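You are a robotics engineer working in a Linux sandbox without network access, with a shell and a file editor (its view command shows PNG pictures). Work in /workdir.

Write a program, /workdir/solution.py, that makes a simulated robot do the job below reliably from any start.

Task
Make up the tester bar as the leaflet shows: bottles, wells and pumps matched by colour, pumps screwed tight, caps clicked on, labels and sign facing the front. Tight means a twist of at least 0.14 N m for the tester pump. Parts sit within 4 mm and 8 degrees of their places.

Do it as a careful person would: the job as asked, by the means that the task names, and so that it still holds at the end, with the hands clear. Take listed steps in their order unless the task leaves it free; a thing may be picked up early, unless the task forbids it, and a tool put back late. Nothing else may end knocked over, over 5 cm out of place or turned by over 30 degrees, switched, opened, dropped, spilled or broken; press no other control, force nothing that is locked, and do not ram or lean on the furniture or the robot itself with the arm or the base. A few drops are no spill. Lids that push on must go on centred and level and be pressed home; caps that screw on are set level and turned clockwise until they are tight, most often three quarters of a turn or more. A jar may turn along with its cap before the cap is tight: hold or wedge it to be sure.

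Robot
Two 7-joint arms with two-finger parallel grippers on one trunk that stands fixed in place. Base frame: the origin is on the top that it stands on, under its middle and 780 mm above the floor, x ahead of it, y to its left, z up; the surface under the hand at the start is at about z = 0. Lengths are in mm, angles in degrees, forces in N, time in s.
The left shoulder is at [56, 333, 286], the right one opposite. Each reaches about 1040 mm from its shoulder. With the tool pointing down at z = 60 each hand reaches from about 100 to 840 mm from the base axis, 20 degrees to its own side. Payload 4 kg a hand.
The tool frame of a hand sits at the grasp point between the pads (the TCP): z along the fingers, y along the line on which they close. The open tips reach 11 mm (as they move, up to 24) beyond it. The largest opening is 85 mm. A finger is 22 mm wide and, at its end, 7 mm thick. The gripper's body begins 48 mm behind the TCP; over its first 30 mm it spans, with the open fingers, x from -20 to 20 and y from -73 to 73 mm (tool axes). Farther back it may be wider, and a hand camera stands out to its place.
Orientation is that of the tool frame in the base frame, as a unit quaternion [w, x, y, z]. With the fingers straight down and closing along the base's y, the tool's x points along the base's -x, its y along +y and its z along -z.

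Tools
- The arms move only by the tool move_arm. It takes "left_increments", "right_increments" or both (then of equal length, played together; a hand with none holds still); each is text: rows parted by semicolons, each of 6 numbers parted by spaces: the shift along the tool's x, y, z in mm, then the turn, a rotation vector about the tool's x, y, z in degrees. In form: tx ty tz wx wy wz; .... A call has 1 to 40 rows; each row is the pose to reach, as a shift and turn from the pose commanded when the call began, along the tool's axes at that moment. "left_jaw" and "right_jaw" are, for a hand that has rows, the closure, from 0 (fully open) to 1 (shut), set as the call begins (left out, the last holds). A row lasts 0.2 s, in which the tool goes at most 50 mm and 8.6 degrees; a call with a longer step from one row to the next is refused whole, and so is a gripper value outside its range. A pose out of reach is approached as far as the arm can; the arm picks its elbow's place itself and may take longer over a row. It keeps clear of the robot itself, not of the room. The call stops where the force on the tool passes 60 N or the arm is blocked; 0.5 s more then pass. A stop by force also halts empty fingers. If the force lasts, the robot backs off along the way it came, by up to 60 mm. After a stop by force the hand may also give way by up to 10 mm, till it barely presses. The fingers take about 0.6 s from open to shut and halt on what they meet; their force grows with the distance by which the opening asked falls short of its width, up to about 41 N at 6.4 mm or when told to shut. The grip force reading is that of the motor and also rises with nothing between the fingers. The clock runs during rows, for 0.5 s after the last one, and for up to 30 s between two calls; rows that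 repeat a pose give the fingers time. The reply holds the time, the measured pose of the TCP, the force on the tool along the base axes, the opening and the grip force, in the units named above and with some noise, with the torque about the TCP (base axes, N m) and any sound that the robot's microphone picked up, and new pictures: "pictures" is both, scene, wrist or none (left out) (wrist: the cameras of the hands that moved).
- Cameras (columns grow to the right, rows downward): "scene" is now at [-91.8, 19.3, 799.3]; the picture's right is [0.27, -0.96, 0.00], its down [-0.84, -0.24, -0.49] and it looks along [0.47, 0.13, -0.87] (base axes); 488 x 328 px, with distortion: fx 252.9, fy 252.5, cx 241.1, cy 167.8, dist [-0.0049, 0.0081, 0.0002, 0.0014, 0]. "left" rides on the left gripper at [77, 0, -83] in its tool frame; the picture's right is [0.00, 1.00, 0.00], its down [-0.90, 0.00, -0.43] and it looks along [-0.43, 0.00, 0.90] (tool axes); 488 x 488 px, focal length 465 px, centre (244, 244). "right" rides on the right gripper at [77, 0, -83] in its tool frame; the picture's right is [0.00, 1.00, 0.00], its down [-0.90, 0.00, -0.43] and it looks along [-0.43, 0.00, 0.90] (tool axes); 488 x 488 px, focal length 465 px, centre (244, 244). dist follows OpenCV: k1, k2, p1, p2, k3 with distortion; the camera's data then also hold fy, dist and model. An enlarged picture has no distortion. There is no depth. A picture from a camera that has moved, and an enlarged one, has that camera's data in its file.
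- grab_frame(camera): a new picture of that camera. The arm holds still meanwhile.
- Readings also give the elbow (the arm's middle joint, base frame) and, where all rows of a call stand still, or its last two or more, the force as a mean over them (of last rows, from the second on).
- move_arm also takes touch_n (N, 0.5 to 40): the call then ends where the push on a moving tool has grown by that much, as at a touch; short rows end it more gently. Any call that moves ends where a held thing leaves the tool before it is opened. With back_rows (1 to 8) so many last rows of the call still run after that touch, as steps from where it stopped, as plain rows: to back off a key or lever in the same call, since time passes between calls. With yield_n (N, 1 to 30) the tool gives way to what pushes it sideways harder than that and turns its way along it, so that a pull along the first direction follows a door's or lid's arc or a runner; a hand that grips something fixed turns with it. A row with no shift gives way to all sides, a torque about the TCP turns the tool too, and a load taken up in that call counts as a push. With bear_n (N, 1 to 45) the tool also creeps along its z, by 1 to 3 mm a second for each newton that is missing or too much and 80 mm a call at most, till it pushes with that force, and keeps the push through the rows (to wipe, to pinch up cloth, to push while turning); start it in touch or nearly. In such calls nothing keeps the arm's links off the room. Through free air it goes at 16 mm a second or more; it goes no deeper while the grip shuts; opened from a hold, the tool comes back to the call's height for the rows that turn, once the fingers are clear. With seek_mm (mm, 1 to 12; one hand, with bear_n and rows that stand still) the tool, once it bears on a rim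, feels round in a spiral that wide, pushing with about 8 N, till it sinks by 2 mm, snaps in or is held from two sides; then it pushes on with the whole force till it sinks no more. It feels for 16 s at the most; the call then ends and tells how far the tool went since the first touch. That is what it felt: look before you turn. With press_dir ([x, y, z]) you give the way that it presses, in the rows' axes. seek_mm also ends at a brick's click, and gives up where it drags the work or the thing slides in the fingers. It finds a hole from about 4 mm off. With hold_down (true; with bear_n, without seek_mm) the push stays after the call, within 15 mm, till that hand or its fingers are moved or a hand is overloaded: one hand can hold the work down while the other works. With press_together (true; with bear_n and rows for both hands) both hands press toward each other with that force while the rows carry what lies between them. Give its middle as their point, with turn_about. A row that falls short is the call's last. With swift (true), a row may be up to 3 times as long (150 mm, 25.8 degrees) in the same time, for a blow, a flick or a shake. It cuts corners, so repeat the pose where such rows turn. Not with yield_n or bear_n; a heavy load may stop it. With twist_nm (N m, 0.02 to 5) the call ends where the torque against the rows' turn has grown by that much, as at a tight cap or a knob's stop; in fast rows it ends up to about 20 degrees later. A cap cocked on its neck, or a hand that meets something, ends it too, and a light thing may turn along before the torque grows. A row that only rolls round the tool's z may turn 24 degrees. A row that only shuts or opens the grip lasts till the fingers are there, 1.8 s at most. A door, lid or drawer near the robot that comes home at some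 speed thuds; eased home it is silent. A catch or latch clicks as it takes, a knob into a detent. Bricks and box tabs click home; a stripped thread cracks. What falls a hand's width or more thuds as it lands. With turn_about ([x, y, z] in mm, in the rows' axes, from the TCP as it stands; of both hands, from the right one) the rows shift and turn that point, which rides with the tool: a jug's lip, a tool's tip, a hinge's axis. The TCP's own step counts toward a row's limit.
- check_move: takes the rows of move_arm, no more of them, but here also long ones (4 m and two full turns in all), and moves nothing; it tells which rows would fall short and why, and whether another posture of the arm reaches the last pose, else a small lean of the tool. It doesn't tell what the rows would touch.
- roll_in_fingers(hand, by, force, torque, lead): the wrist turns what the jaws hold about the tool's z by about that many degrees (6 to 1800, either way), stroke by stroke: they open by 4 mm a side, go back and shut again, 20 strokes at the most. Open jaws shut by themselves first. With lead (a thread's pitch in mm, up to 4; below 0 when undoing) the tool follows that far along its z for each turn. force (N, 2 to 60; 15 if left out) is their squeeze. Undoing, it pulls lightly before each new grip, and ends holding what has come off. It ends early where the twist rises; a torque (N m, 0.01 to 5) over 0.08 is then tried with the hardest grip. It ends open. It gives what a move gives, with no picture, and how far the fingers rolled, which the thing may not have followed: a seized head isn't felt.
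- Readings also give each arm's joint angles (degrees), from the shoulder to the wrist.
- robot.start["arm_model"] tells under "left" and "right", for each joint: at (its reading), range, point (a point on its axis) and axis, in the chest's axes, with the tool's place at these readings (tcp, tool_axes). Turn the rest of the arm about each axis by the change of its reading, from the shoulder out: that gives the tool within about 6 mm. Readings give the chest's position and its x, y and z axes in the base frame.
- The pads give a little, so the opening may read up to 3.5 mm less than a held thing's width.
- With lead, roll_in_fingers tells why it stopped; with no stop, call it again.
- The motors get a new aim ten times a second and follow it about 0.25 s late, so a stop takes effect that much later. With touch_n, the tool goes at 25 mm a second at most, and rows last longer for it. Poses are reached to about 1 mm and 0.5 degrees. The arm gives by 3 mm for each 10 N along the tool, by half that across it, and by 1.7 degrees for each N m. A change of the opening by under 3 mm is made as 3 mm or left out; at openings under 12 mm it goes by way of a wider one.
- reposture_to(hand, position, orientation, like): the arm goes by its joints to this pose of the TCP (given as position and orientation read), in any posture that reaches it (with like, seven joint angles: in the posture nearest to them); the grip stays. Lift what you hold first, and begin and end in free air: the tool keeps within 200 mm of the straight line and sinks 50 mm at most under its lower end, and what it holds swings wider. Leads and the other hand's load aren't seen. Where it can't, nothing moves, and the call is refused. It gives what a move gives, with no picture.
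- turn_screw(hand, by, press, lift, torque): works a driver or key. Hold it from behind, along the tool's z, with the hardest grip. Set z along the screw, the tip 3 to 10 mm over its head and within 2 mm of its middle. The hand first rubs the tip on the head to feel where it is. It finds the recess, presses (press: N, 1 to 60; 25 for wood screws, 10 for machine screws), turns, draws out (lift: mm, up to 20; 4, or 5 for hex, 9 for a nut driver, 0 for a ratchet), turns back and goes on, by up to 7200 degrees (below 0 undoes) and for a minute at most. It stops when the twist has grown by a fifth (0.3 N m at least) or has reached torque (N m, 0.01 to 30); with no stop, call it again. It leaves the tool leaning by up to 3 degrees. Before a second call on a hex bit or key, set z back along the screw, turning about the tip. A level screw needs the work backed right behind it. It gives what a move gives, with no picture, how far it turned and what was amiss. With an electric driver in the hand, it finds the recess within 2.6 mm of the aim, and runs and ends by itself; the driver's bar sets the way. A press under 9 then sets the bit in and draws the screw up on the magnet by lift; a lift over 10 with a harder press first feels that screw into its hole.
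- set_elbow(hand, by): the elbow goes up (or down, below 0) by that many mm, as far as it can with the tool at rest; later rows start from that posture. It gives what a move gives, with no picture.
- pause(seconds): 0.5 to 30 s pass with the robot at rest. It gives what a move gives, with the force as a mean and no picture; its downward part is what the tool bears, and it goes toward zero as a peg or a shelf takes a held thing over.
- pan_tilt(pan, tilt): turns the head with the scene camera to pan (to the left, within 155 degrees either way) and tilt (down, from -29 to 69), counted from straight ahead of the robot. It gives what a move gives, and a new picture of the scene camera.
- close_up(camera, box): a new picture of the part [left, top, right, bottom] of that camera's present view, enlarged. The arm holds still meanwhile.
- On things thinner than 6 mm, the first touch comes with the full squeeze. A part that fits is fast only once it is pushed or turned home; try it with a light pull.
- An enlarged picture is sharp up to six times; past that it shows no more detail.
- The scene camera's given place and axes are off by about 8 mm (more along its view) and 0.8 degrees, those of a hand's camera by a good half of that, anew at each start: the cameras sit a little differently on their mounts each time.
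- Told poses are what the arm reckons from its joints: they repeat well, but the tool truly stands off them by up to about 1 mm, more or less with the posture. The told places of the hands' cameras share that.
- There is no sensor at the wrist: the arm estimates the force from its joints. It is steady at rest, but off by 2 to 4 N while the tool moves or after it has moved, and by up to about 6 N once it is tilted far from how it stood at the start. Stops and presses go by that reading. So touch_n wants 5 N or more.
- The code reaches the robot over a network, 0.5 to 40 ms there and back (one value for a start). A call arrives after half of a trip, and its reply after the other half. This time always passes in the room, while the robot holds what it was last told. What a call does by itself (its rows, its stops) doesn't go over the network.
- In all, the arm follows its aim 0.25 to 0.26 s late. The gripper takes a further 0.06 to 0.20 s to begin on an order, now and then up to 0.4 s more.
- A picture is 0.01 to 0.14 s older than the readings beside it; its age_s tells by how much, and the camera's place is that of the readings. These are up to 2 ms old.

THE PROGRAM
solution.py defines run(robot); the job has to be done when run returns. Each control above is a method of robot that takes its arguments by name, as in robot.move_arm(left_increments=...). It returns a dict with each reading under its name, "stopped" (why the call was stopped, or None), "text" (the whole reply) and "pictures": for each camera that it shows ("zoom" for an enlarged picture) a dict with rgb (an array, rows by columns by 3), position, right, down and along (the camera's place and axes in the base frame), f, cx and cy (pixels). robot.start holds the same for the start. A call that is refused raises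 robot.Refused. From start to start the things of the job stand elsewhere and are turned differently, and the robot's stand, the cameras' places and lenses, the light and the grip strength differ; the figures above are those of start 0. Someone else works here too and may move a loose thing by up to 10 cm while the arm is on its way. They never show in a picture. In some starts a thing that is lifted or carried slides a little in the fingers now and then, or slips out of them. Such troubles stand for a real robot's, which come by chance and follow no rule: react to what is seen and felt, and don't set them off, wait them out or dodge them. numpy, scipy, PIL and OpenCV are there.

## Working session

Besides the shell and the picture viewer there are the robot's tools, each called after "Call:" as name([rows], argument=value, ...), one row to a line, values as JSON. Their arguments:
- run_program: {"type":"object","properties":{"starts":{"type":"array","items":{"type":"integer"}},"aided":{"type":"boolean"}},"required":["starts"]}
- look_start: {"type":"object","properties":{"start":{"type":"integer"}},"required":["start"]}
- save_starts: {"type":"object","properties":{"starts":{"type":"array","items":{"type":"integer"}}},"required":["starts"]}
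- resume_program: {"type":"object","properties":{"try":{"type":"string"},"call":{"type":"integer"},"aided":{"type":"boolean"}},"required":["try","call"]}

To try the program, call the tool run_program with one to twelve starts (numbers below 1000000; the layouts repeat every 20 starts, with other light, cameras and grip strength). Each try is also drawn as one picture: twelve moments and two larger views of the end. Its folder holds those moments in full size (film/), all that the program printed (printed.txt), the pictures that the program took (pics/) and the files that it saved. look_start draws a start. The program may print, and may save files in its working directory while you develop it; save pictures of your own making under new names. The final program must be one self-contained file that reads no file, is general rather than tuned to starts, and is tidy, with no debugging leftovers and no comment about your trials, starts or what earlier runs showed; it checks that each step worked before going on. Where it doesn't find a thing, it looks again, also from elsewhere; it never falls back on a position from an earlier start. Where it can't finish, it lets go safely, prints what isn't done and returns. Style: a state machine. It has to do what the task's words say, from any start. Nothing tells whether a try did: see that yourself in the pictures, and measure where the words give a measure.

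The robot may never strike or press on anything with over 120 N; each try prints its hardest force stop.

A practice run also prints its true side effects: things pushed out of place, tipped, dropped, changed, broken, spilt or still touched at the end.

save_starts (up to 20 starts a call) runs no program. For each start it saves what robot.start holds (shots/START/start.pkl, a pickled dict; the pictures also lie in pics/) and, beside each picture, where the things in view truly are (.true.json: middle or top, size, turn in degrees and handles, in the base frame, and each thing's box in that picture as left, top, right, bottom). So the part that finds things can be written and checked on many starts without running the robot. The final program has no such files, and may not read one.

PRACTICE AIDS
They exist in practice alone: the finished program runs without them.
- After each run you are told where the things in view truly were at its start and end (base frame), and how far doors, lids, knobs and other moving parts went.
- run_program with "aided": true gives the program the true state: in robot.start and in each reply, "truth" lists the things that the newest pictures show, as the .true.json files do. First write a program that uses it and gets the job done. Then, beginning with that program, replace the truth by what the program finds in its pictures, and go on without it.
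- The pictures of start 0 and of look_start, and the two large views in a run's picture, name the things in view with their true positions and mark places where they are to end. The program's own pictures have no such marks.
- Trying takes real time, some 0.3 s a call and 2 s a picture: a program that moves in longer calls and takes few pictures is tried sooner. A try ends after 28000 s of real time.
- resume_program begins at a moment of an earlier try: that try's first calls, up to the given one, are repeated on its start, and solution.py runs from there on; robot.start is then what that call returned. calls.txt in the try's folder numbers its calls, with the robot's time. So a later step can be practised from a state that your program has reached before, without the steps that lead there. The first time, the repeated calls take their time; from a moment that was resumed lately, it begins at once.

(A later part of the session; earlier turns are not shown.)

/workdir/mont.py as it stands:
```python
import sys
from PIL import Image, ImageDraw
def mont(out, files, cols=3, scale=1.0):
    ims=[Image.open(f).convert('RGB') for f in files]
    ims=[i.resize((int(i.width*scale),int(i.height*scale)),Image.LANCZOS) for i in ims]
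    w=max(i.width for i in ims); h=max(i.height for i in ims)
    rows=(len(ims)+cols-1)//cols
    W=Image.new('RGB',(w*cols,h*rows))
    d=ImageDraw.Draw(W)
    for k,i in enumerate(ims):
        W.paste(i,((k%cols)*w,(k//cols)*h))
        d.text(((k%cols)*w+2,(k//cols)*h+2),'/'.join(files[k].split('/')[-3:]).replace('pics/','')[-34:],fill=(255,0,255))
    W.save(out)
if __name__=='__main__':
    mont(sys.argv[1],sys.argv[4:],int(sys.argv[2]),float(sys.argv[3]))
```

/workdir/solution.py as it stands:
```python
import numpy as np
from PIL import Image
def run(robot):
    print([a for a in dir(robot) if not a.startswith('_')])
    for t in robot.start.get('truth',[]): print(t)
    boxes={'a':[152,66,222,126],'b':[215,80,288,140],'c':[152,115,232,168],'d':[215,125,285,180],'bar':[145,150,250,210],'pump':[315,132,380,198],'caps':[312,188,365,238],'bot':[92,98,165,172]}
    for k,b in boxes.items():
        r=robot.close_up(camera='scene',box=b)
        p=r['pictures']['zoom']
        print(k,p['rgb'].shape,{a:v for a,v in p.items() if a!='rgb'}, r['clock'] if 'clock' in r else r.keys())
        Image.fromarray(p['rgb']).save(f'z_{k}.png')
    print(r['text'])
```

View /workdir/pics/a.png

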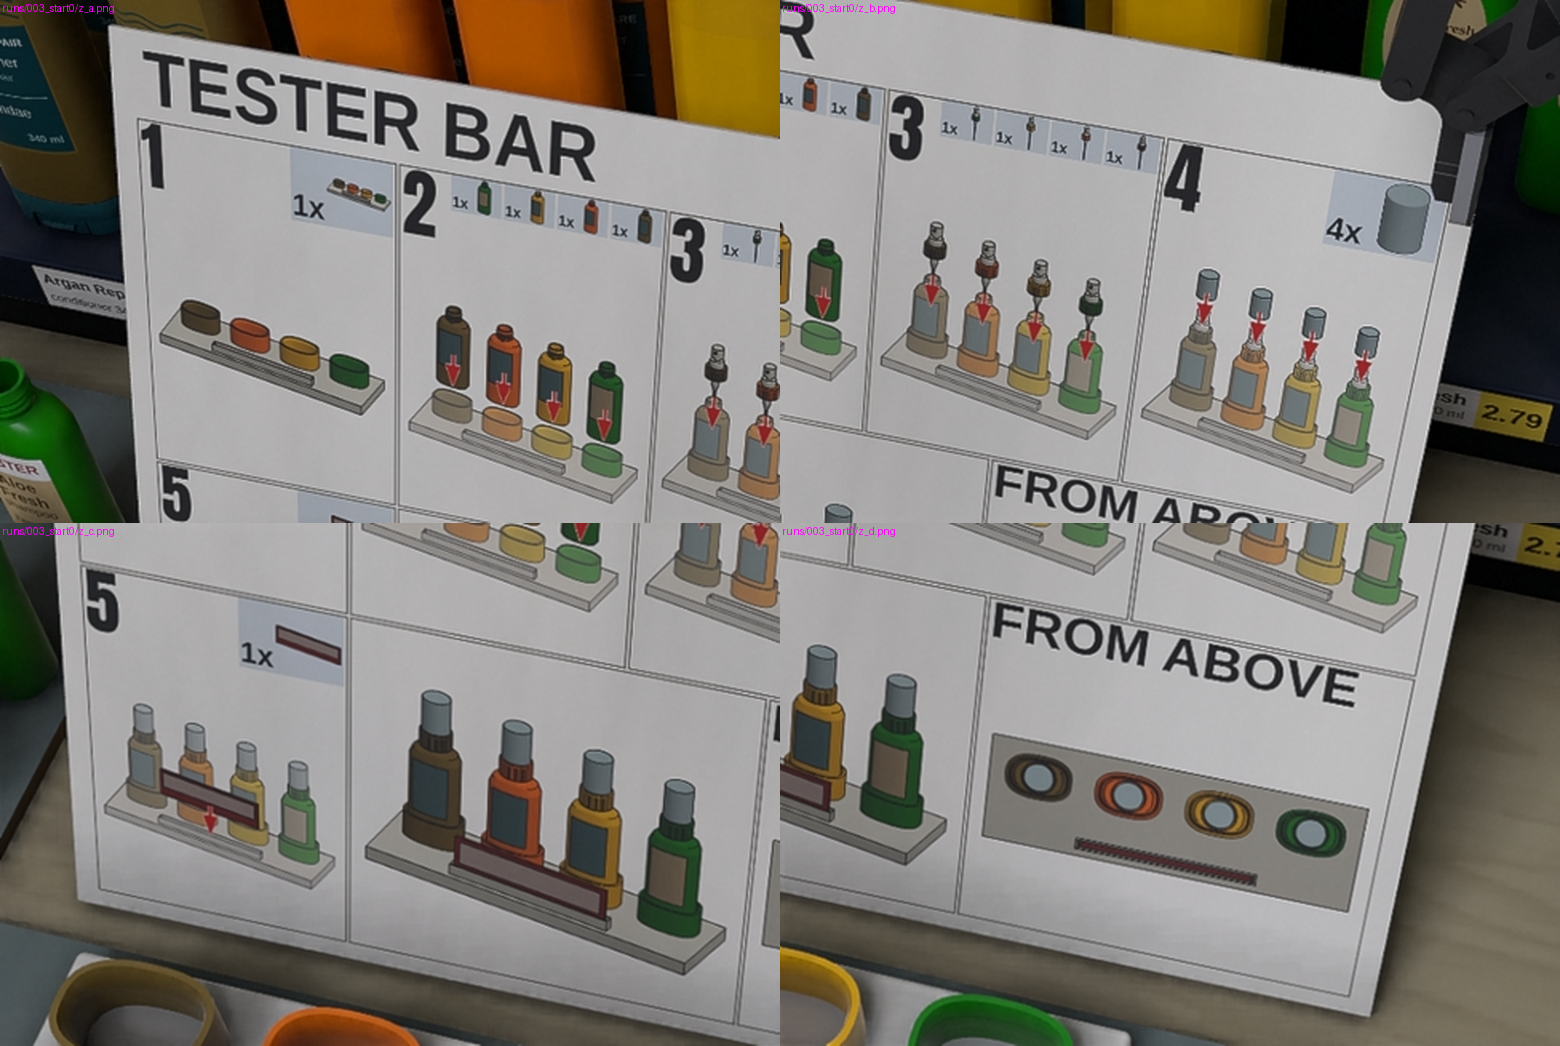

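View /workdir/pics/b.png

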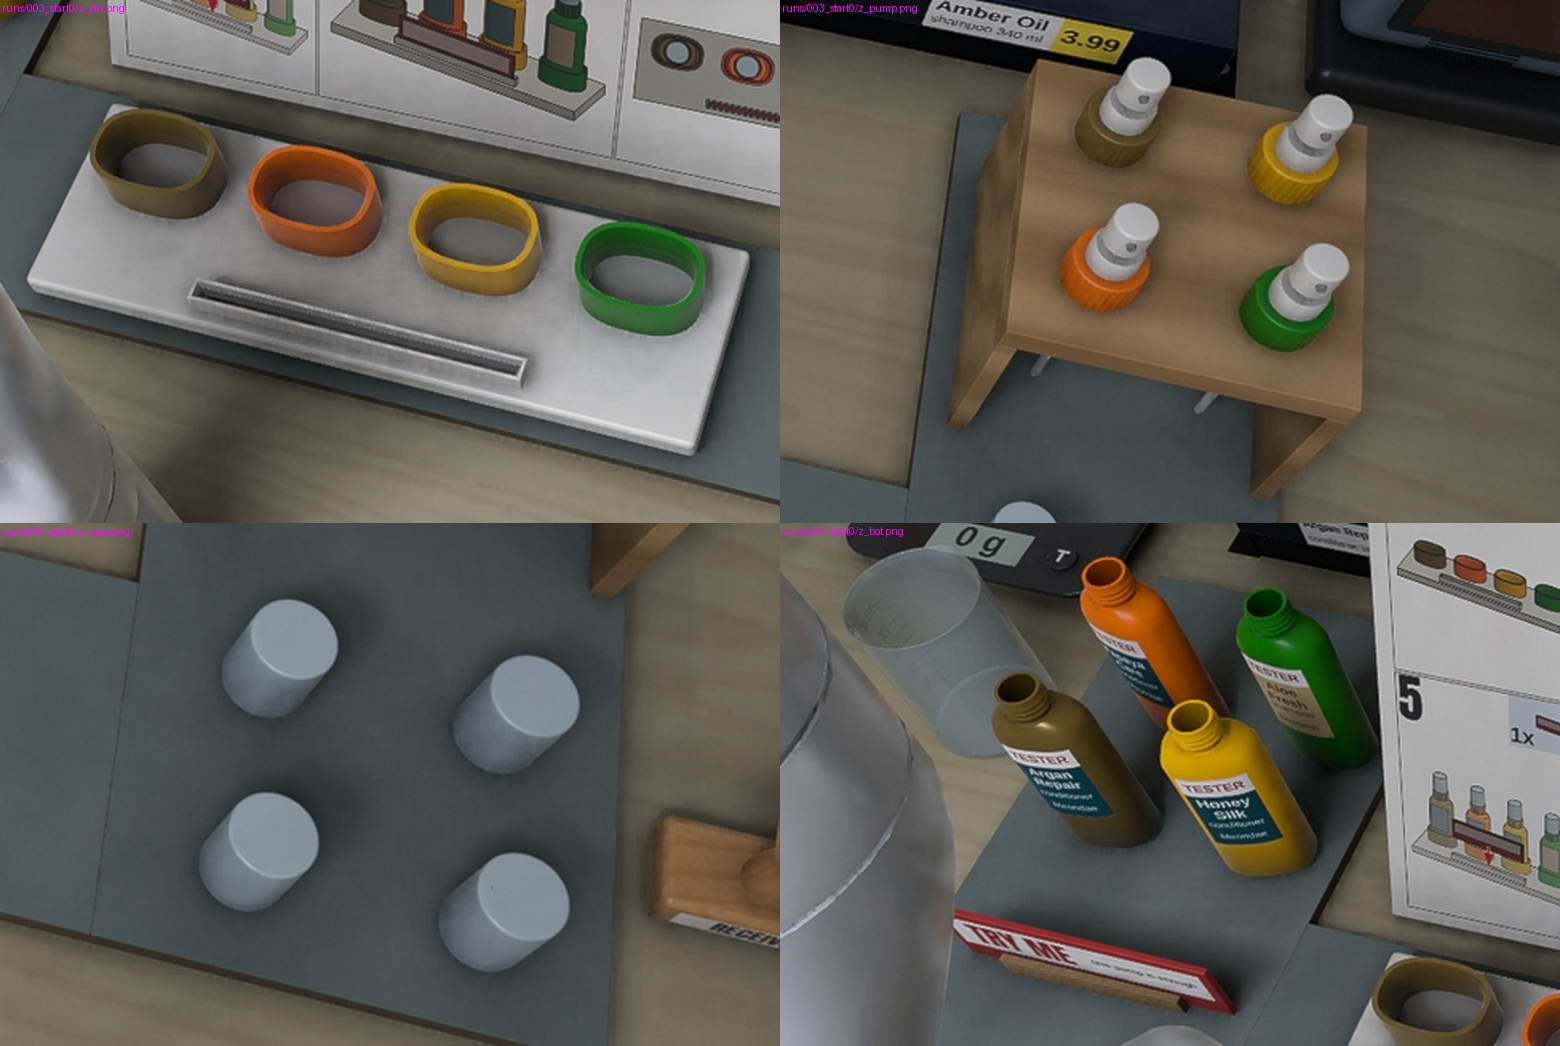

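View /workdir/runs/003_start0/film.png

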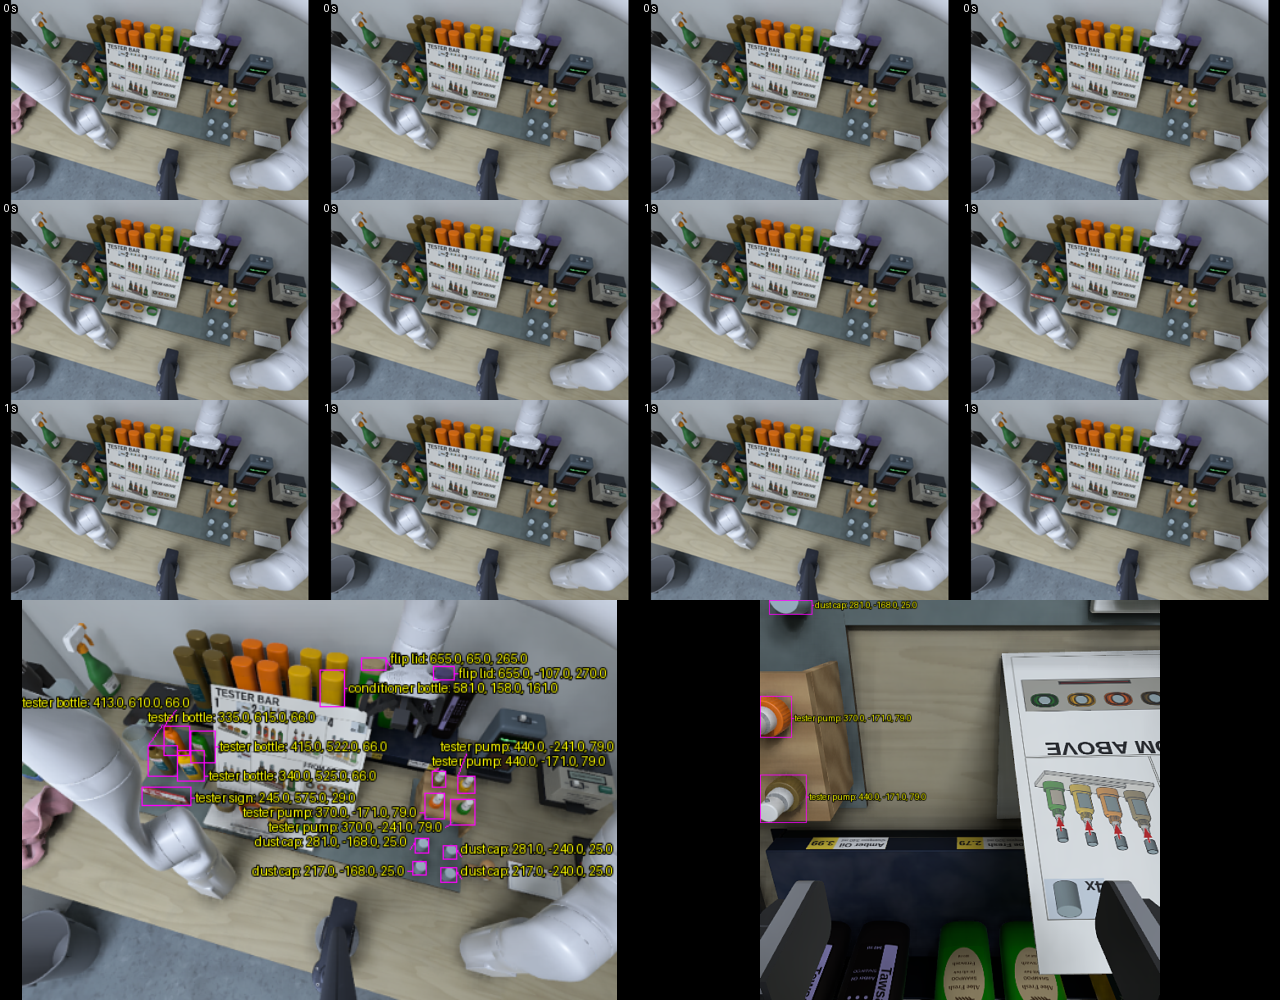

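```bash
cd /workdir; python3 - <<'EOF'
import json,numpy as np,pickle
for s in range(20):
  for c in ['scene','left','right']:
    for t in json.load(open(f'shots/{s}/pics/000_{c}.true.json'))['things']:
        if t['name'] in('leaflet',) or (t['name']=='lab beaker' and s==1): print(s,c,t)
def bp(j,u,v,z):
    c=json.load(open(j))
    d=np.array(c['along'])+np.array(c['right'])*(u-c['cx'])/c['f']+np.array(c['down'])*(v-c['cy'])/c['f']
    p=np.array(c['position']); return (p+d*(z-p[2])/d[2]).round(1)
j='runs/003_start0/pics/005_zoom.json'
for u,v in [(153,150),(312,186),(475,225),(640,263)]:
    print(bp(j,u/1.6,v/1.6,40))
for u,v in [(30,280),(693,447),(750,255),(113,104),(195,290),(523,368)]:
    print(bp(j,u/1.6,v/1.6,20))
print('leaflet foot',bp(j,112/1.6,65/1.6,0),bp(j,779/1.6,205/1.6,0))
j='runs/003_start0/pics/007_zoom.json'
for u,v in [(294,640-523),(530,697-523),(272,835-523),(522,898-523)]:
    print(bp(j,u/1.6,v/1.6,42))
d=pickle.load(open('shots/0/start.pkl','rb'))
for s in [2,7,14]:
    d=pickle.load(open(f'shots/{s}/start.pkl','rb')); print(d['left_joint angles'],d['left_elbow'],d['arm_model']['left']['point'])
EOF
```

```text
1 scene {'name': 'lab beaker', 'centre': [395.0, 725.0, 48.0], 'size': [75.0, 71.0, 95.0], 'yaw': 180.0, 'tilt': 0, 'foot_top_z': [0.0, 95.0], 'box': [129, 82, 149, 111]}
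1 left {'name': 'lab beaker', 'centre': [395.0, 725.0, 48.0], 'size': [75.0, 71.0, 95.0], 'yaw': 180.0, 'tilt': 0, 'foot_top_z': [0.0, 95.0], 'box': [151, 236, 245, 370]}
1 right {'name': 'lab beaker', 'centre': [395.0, 725.0, 48.0], 'size': [75.0, 71.0, 95.0], 'yaw': 180.0, 'tilt': 0, 'foot_top_z': [0.0, 95.0]}
7 scene {'name': 'leaflet', 'centre': [416.0, 266.0, 133.0], 'size': [420.0, 193.0, 265.0], 'yaw': -91.0, 'tilt': 0, 'foot_top_z': [0.0, 265.0], 'box': [152, 74, 270, 175]}
7 left {'name': 'leaflet', 'centre': [416.0, 266.0, 133.0], 'size': [420.0, 193.0, 265.0], 'yaw': -91.0, 'tilt': 0, 'foot_top_z': [0.0, 265.0], 'box': [0, 62, 488, 423]}
7 right {'name': 'leaflet', 'centre': [416.0, 266.0, 133.0], 'size': [420.0, 193.0, 265.0], 'yaw': -91.0, 'tilt': 0, 'foot_top_z': [0.0, 265.0], 'box': [296, 52, 488, 488]}
[256.4 389.9  40. ]
[258.7 311.4  40. ]
[259.9 232.3  40. ]
[261.9 154.3  40. ]
[186.4 425.8  20. ]
[191.2 109.2  20. ]
[289.  109.9  20. ]
[284. 429.  20.]
[202.4 350.6  20. ]
[206.5 193.1  20. ]
leaflet foot [314.7 449.7   0. ] [328.7 105.8   0. ]
[ 281.4 -169.    42. ]
[ 282.2 -239.8   42. ]
[ 217.5 -169.4   42. ]
[ 218.2 -241.7   42. ]
[116.3, -44.4, 71.9, 99.9, 42.0, 95.2, 133.8] [197.0, 585.9, 591.1] [[60.0, 330.0, -128.3], [64.8, 327.6, 0.0], [135.6, 456.7, 150.4], [197.0, 585.7, 305.0], [337.1, 433.0, 328.3], [410.1, 356.8, 338.0], [410.4, 356.9, 170.6]]
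[104.2, -21.3, 71.2, 98.6, 20.1, 88.5, 145.2] [106.2, 470.1, 680.2] [[60.0, 330.0, -128.3], [65.2, 328.7, 0.0], [90.2, 401.1, 196.1], [105.6, 470.2, 394.3], [273.3, 346.3, 391.4], [360.1, 285.7, 388.9], [360.3, 285.5, 221.4]]
[-32.5, 16.7, -48.5, 87.6, 12.7, 81.3, 163.4] [153.8, 399.1, 689.9] [[60.0, 330.0, -128.3], [57.1, 334.5, 0.0], [104.8, 372.4, 201.5], [154.2, 398.9, 404.4], [350.0, 333.6, 374.3], [450.2, 303.3, 358.4], [450.5, 303.4, 190.9]]
```

```bash
mkdir -p /workdir/dev && cd /workdir && cat > dev/base0.py <<'EOF'
import math, pickle
import numpy as np
from scipy.spatial.transform import Rotation as Rot

def quat_to_R(q): return Rot.from_quat([q[1],q[2],q[3],q[0]]).as_matrix()
def R_to_quat(R):
    x,y,z,w=Rot.from_matrix(R).as_quat(); return [float(w),float(x),float(y),float(z)]
def down(phi, tilt=0.0):
    c,s=math.cos(math.radians(phi)),math.sin(math.radians(phi))
    R=np.array([[c,s,0],[s,-c,0],[0,0,-1.0]])
    return R@Rot.from_euler('y',tilt,degrees=True).as_matrix()
CAM_AT=np.array([77.0,0,-83.0]); CAM_ALONG=np.array([-0.4298,0,0.9029])
class Hand:
    def __init__(s,robot,side):
        s.robot=robot; s.side=side; s.take(robot.start)
    def take(s,r):
        s.r=r
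        s.p=np.array(r[s.side+'_position'],float); s.R=quat_to_R(r[s.side+'_orientation'])
        s.q=r[s.side+'_joint angles']; s.opening=r[s.side+'_opening']; s.force=np.array(r[s.side+'_contact_force'])
        return r
    def rows(s,way,mm=40,deg=8):
        out=[]; p0,R0=s.p,s.R
        for p1,R1 in way:
            p1=np.array(p1,float); R1=R0 if R1 is None else R1
            w=Rot.from_matrix(R0.T@R1).as_rotvec(degrees=True)
            n=max(1,math.ceil(np.linalg.norm(p1-p0)/mm),math.ceil(np.linalg.norm(w)/deg))
            for k in range(1,n+1):
                out.append((p0+(p1-p0)*k/n,R0@Rot.from_rotvec(w*k/n,degrees=True).as_matrix()))
            p0,R0=p1,R1
        return out
    def text(s,poses):
        return '; '.join(' '.join('%.2f'%v for v in [*(s.R.T@(p-s.p)),*Rot.from_matrix(s.R.T@R).as_rotvec(degrees=True)]) for p,R in poses)
    def go(s,*way,mm=40,deg=8,jaw=None,hold=0,**kw):
        poses=s.rows(way,mm,deg); poses+= [poses[-1]]*hold
        while poses:
            n=0
            while n<min(40,len(poses)) and Rot.from_matrix(s.R.T@poses[n][1]).magnitude()<math.radians(170): n+=1
            a=dict(kw); a[s.side+'_increments']=s.text(poses[:n]); poses=poses[n:]
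            if jaw is not None: a[s.side+'_jaw']=jaw
            r=s.take(s.robot.move_arm(**a))
            if r['stopped']: print('STOP',r['stopped']); break
        return r
    def like(s,p,R):
        sg=1 if s.side=='left' else -1
        w=np.array(p)-R[:,2]*309
        az=math.degrees(math.atan2(w[1]-sg*330,w[0]-60))
        phi=math.degrees(math.atan2(R[1,0],R[0,0]))
        q7=(sg*(az-phi)+180)%360-180
        return [-sg*az,10,0,90,0,80,q7]
    def jump(s,p,R):
        return s.take(s.robot.reposture_to(hand=s.side,position=[float(v) for v in p],orientation=R_to_quat(R),like=s.like(p,R)))
    def view(s,target,phi,dist,tilt=0):
        R=down(phi,tilt)
        return np.array(target,float)-R@(CAM_ALONG*dist+CAM_AT),R
    def pic(s):
        return s.robot.grab_frame(camera=s.side)['pictures'][s.side]
EOF
cat > dev/ex1.py <<'EOF'
def run(robot):
    L=Hand(robot,'left'); Rr=Hand(robot,'right')
    print([t for t in robot.start['truth'] if 'tester' in t['name']][:1])
    L.go((L.p+[0,0,380-L.p[2]],None))
    print(L.jump([260,400,360],down(90))['text'])
    def shot(H,t,phi,d,tilt=0,zoom=None):
        p,R=H.view(t,phi,d,tilt)
        if abs(Rot.from_matrix(H.R.T@R).magnitude())>2.5:
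            H.go(([H.p[0],H.p[1],max(H.p[2],300)],None),([p[0],p[1],300],down(0)))
        r=H.go(([H.p[0],H.p[1],max(H.p[2],p[2])],None),([p[0],p[1],max(H.p[2],p[2])],R),(p,R),pictures='wrist')
        print(H.side,t,phi,p.round(),'err',(H.p-p).round(2),H.q,r['clock'],list(r['pictures']))
        if zoom: robot.close_up(camera=H.side,box=zoom)
    shot(L,[240,350,30],90,330,25,[144,144,344,344])
    shot(L,[240,230,30],90,330,25,[144,144,344,344])
    shot(L,[240,270,30],30,400,10)
    shot(L,[240,270,30],-30,400,25)
    shot(L,[240,270,30],-90,400,0)
    shot(L,[240,310,30],-90,330,25)
    shot(L,[240,310,30],-140,330,0)
    L.go(([260,400,360],down(-60)),([260,500,360],down(60)))
    shot(L,[370,570,80],120,380,0)
    shot(L,[370,570,80],180,380,0)
    shot(L,[340,570,80],180,300,0,[124,124,364,364])
    shot(L,[370,570,80],90,380,25)
    shot(L,[370,570,80],0,380,10)
    shot(L,[245,575,40],90,300,25,[124,124,364,364])
    shot(L,[245,575,40],180,260,0,[124,124,364,364])
    L.go(([200,650,330],down(180)))
    Rr.go((Rr.p+[0,0,380-Rr.p[2]],None))
    print(Rr.jump([330,-200,360],down(90))['text'])
    shot(Rr,[405,-205,110],90,300,25,[124,124,364,364])
    shot(Rr,[405,-205,110],160,300,0,[124,124,364,364])
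    shot(Rr,[405,-205,80],160,300,-30,[124,124,364,364])
    shot(Rr,[250,-205,30],90,280,25,[124,124,364,364])
    shot(Rr,[250,-205,30],0,300,15)
    shot(Rr,[250,-205,30],-90,280,0)
    shot(Rr,[250,-205,30],160,280,0)
    print(robot.check_move(right_increments='0 0 -100 0 0 0; 0 900 0 0 0 0')['text'])
    print(robot.pan_tilt(pan=20,tilt=62)['text'])
EOF
cat dev/base0.py dev/ex1.py > solution.py
```

```text
(no output)
```

Call:
run_program(starts=[2], aided=true)

```text
start 2: the program ran to its end; ended at 86 s after 39 calls; force stops 0; side effects: none; picture: runs/004_start2/film.png
truly, at the start (base frame, mm): tester bottle middle [335.0, 565.0, 66.0], turned -82.0 degrees; tester bottle middle [413.0, 560.0, 66.0], turned -104.0 degrees; tester bottle middle [340.0, 475.0, 66.0], turned -70.0 degrees; tester bottle middle [415.0, 472.0, 66.0], turned -96.0 degrees; tester sign middle [245.0, 525.0, 29.0], turned -90.0 degrees; tester pump middle [440.0, -221.0, 79.0], turned -90.0 degrees; dust cap middle [220.0, -231.0, 21.0], turned 121.0 degrees; tester pump middle [370.0, -221.0, 79.0], turned -90.0 degrees; dust cap middle [234.0, -297.0, 21.0], turned -61.0 degrees; tester pump middle [440.0, -291.0, 79.0], turned -90.0 degrees; dust cap middle [281.0, -218.0, 25.0], turned 180.0 degrees; tester pump middle [370.0, -291.0, 79.0], turned -90.0 degrees; dust cap middle [281.0, -290.0, 25.0], turned 180.0 degrees; flip lid middle [655.0, -59.0, 265.0], turned to -0.0 degrees (shut 0.0, open 165.0); conditioner bottle middle [577.0, 359.0, 161.0], turned -90.0 degrees; flip lid middle [655.0, 15.0, 265.0], turned to -0.0 degrees (shut 0.0, open 165.0)
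truly, at the end (base frame, mm): tester bottle middle [335.0, 565.0, 66.0], turned -82.0 degrees; tester bottle middle [413.0, 560.0, 66.0], turned -104.0 degrees; tester bottle middle [340.0, 475.0, 66.0], turned -70.0 degrees; tester bottle middle [415.0, 472.0, 66.0], turned -96.0 degrees; tester sign middle [245.0, 525.0, 29.0], turned -90.0 degrees; dust cap middle [220.0, -231.0, 21.0], turned 121.0 degrees; tester pump middle [370.0, -221.0, 79.0], turned -90.0 degrees; dust cap middle [234.0, -297.0, 21.0], turned -61.0 degrees; dust cap middle [281.0, -218.0, 25.0], turned 180.0 degrees; tester pump middle [370.0, -291.0, 79.0], turned -90.0 degrees; dust cap middle [281.0, -290.0, 25.0], turned 180.0 degrees; rubber stamp middle [250.0, -370.0, 39.0], turned -90.0 degrees; kit board middle [345.0, 150.0, 49.0], turned -90.0 degrees; lab beaker middle [395.0, 675.0, 48.0], turned 180.0 degrees; hair towel middle [72.0, 828.0, 29.0], its own corners [[171.0, 885.0, 3.0], [51.0, 802.0, 5.0], [-33.0, 891.0, 3.0], [194.0, 818.0, 9.0]], 19% lying open; block of goods-in forms middle [265.0, -510.0, 5.0], turned -90.0 degrees
truly, parts that move: flip lid turns from 0 (shut) to 165 (open) degrees: -0 at the start, -0 to -0 on the way, -0 at the end; flip lid turns from 0 (shut) to 165 (open) degrees: -0 at the start, -0 to -0 on the way, -0 at the end; flip lid turns from 0 (shut) to 165 (open) degrees: -0 at the start, -0 to -0 on the way, -0 at the end; flip lid turns from 0 (shut) to 165 (open) degrees: -0 at the start, -0 to -0 on the way, -0 at the end; price checker switch slides from 0 (shut) to 14 (open) mm: 0 at the start, 0 to 0 on the way, 0 at the end
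.001, 1.0, 0.003]
left_contact_force: [-2.8, -3.1, -0.7]
left_wrist_torque: [0.25, -0.35, 0.03]
left_opening: 85.1
left_grip_force: 0.0
left_joint angles: [-37.1, 5.3, 32.7, 97.5, -3.0, 77.7, -109.8]
left_elbow: [89.8, 361.0, 703.9]
right_position: [329.8, -200.1, 360.0]
right_orientation: [0.0, 0.707, 0.707, -0.001]
right_contact_force: [-0.1, 0.5, -0.8]
right_wrist_torque: [0.16, 0.0, 0.04]
right_opening: 85.1
right_grip_force: 0.0
right_joint angles: [7.8, -1.3, -17.1, 97.9, -0.3, 83.4, 65.1]
right_elbow: [50.1, -337.2, 706.0]
chest position: [-0.1, -0.1, 285.9]
chest axes: [[1.0, 0.0, 0.0], [0.0, 1.0, 0.0], [0.0, 0.0, 1.0]]
head pan, tilt: [13.5, 65.5]
right [405, -205, 110] 90 [ 405. -237.  302.] err [ 0.1   0.12 -0.52] [-8.3, 8.1, -1.8, 104.6, -26.1, 72.6, 105.8] 65.8 ['right']
right [405, -205, 110] 160 [ 356. -187.  298.] err [ 0.01  0.64 -0.27] [9.1, 4.8, -18.2, 103.6, 1.9, 71.7, 132.0] 68.8 ['right']
right [405, -205, 80] 160 [ 274. -157.  217.] err [-0.26  0.29  0.17] [19.6, 5.5, -55.9, 131.7, 42.5, 56.9, 57.0] 71.1 ['right']
right [250, -205, 30] 90 [ 250. -237.  202.] err [ 0.5  -0.72 -0.62] [-8.8, -3.6, 3.5, 139.2, -30.7, 54.3, 122.3] 74.2 ['right']
right [250, -205, 30] 0 [ 252. -205.  225.] err [-0.45  0.    0.49] [-41.9, -34.4, -50.4, 135.0, -29.1, 55.5, 7.5] 77.6 ['right']
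right [250, -205, 30] -90 [ 250. -248.  200.] err [0.9  0.14 0.09] [-86.7, -44.1, -60.1, 132.2, -38.1, 77.2, -44.6] 81.0 ['right']
right [250, -205, 30] 160 [ 209. -190.  200.] err [-0.87  0.18 -0.11] [-88.7, -69.6, -42.1, 133.1, -40.7, 105.6, -141.8] 84.7 ['right']
right hand would fall short: row 2 (row 2: joint 6, 7 at its end (1 is at the shoulder); short by 764.0 mm and 0.0 degrees; no clear posture reaches the last pose from here)
clock: 85.8
left_position: [200.7, 649.6, 329.7]
left_orientation: [0.001, -0.001, 1.0, 0.003]
left_contact_force: [-2.8, -3.1, -0.9]
left_wrist_torque: [0.25, -0.34, 0.03]
left_opening: 85.1
left_grip_force: 0.1
left_joint angles: [-37.1, 5.3, 32.7, 97.5, -3.0, 77.7, -109.8]
left_elbow: [89.8, 361.0, 703.9]
right_position: [208.5, -190.2, 199.6]
right_orientation: [0.0, 0.173, 0.985, 0.001]
right_contact_force: [0.2, 1.2, 1.2]
right_wrist_torque: [-0.15, 0.05, 0.17]
right_opening: 85.1
right_grip_force: 0.0
right_joint angles: [-88.7, -69.5, -42.1, 133.2, -40.7, 105.5, -141.7]
right_elbow: [44.0, 65.0, 429.1]
chest position: [-0.1, -0.1, 285.9]
chest axes: [[1.0, 0.0, 0.0], [0.0, 1.0, 0.0], [0.0, 0.0, 1.0]]
head pan, tilt: [19.9, 62.1]
```

```bash
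cd /workdir; R=runs/004_start2; grep -E "^(left|right) \[|STOP" $R/printed.txt; ls $R/pics/*.png | xargs -n1 basename | tr '\n' ' '; python3 mont.py pics/a.png 3 1 $(ls $R/pics/*.png | sed -n 4,12p);  python3 mont.py pics/b.png 3 1 $(ls $R/pics/*.png | sed -n 13,22p); python3 mont.py pics/c.png 4 0.85 $(ls $R/pics/*.png | sed -n 23,34p)
```

```text
left [240, 350, 30] 90 [240. 318. 252.] err [ 0.    0.39 -0.32] [-23.7, -6.1, -55.3, 126.5, 17.3, 71.1, -128.7] 14.3 ['left']
left [240, 230, 30] 90 [240. 198. 252.] err [ 0.2   0.09 -0.72] [4.9, 16.3, -61.5, 114.0, 23.3, 83.5, -166.6] 16.1 ['left']
left [240, 270, 30] 30 [279. 293. 320.] err [ 0.58 -0.49  0.08] [16.6, -17.1, -2.1, 118.6, 7.1, 71.9, -50.2] 19.2 ['left']
left [240, 270, 30] -30 [213. 286. 322.] err [0.2  0.24 0.29] [41.2, -44.8, 10.4, 131.2, 8.9, 68.3, -3.9] 21.8 ['left']
left [240, 270, 30] -90 [240. 175. 308.] err [-0.6  -0.28  0.44] [70.7, -11.0, 24.3, 115.1, 4.8, 74.7, 42.1] 24.5 ['left']
left [240, 310, 30] -90 [240. 342. 252.] err [-0.2  -0.19 -0.52] [69.7, -46.3, 61.5, 129.2, 16.0, 70.5, 70.2] 26.6 ['left']
left [240, 310, 30] -140 [190. 268. 245.] err [ 0.27  0.27 -0.16] [66.1, -23.9, 24.5, 134.4, 10.8, 68.0, 92.4] 29.7 ['left']
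left [370, 570, 80] 120 [327. 645. 340.] err [0.56 0.14 0.3 ] [-12.5, 17.7, 52.0, 85.2, -14.1, 84.0, -55.1] 38.5 ['left']
left [370, 570, 80] 180 [284. 570. 340.] err [ 0.42 -0.7   0.2 ] [10.7, 1.7, 60.8, 99.5, -1.7, 79.3, -129.7] 41.0 ['left']
left [340, 570, 80] 180 [288. 570. 268.] err [-0.56  0.2  -0.37] [6.4, 8.3, 60.9, 109.3, -7.8, 66.9, -122.8] 42.5 ['left']
left [370, 570, 80] 90 [370. 538. 352.] err [ 0.9  -0.31 -0.51] [24.4, 1.6, 39.8, 102.5, 24.8, 71.3, -81.7] 46.3 ['left']
left [370, 570, 80] 0 [410. 570. 351.] err [0.05 0.1  0.16] [0.6, 11.4, 50.0, 90.2, -17.0, 76.0, 51.5] 49.7 ['left']
left [245, 575, 40] 90 [245. 543. 232.] err [-1.1  -0.48  0.68] [-13.6, -6.8, 9.1, 134.1, 33.7, 47.8, -89.1] 53.6 ['left']
left [245, 575, 40] 180 [210. 575. 192.] err [-0.25  0.2  -0.05] [-33.3, 6.6, 28.6, 124.3, -4.5, 50.4, -115.5] 57.1 ['left']
right [405, -205, 110] 90 [ 405. -237.  302.] err [ 0.1   0.12 -0.52] [-8.3, 8.1, -1.8, 104.6, -26.1, 72.6, 105.8] 65.8 ['right']
right [405, -205, 110] 160 [ 356. -187.  298.] err [ 0.01  0.64 -0.27] [9.1, 4.8, -18.2, 103.6, 1.9, 71.7, 132.0] 68.8 ['right']
right [405, -205, 80] 160 [ 274. -157.  217.] err [-0.26  0.29  0.17] [19.6, 5.5, -55.9, 131.7, 42.5, 56.9, 57.0] 71.1 ['right']
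right [250, -205, 30] 90 [ 250. -237.  202.] err [ 0.5  -0.72 -0.62] [-8.8, -3.6, 3.5, 139.2, -30.7, 54.3, 122.3] 74.2 ['right']
right [250, -205, 30] 0 [ 252. -205.  225.] err [-0.45  0.    0.49] [-41.9, -34.4, -50.4, 135.0, -29.1, 55.5, 7.5] 77.6 ['right']
right [250, -205, 30] -90 [ 250. -248.  200.] err [0.9  0.14 0.09] [-86.7, -44.1, -60.1, 132.2, -38.1, 77.2, -44.6] 81.0 ['right']
right [250, -205, 30] 160 [ 209. -190.  200.] err [-0.87  0.18 -0.11] [-88.7, -69.6, -42.1, 133.1, -40.7, 105.6, -141.8] 84.7 ['right']
000_left.png 000_right.png 000_scene.png 004_left.png 005_zoom.png 006_left.png 007_zoom.png 008_left.png 010_left.png 011_left.png 013_left.png 014_left.png 019_left.png 020_left.png 022_left.png 023_zoom.png 024_left.png 026_left.png 027_left.png 029_zoom.png 030_left.png 031_zoom.png 036_right.png 038_zoom.png 039_right.png 040_zoom.png 041_right.png 043_zoom.png 044_right.png 045_zoom.png 046_right.png 048_right.png 049_right.png 052_scene.png 
```

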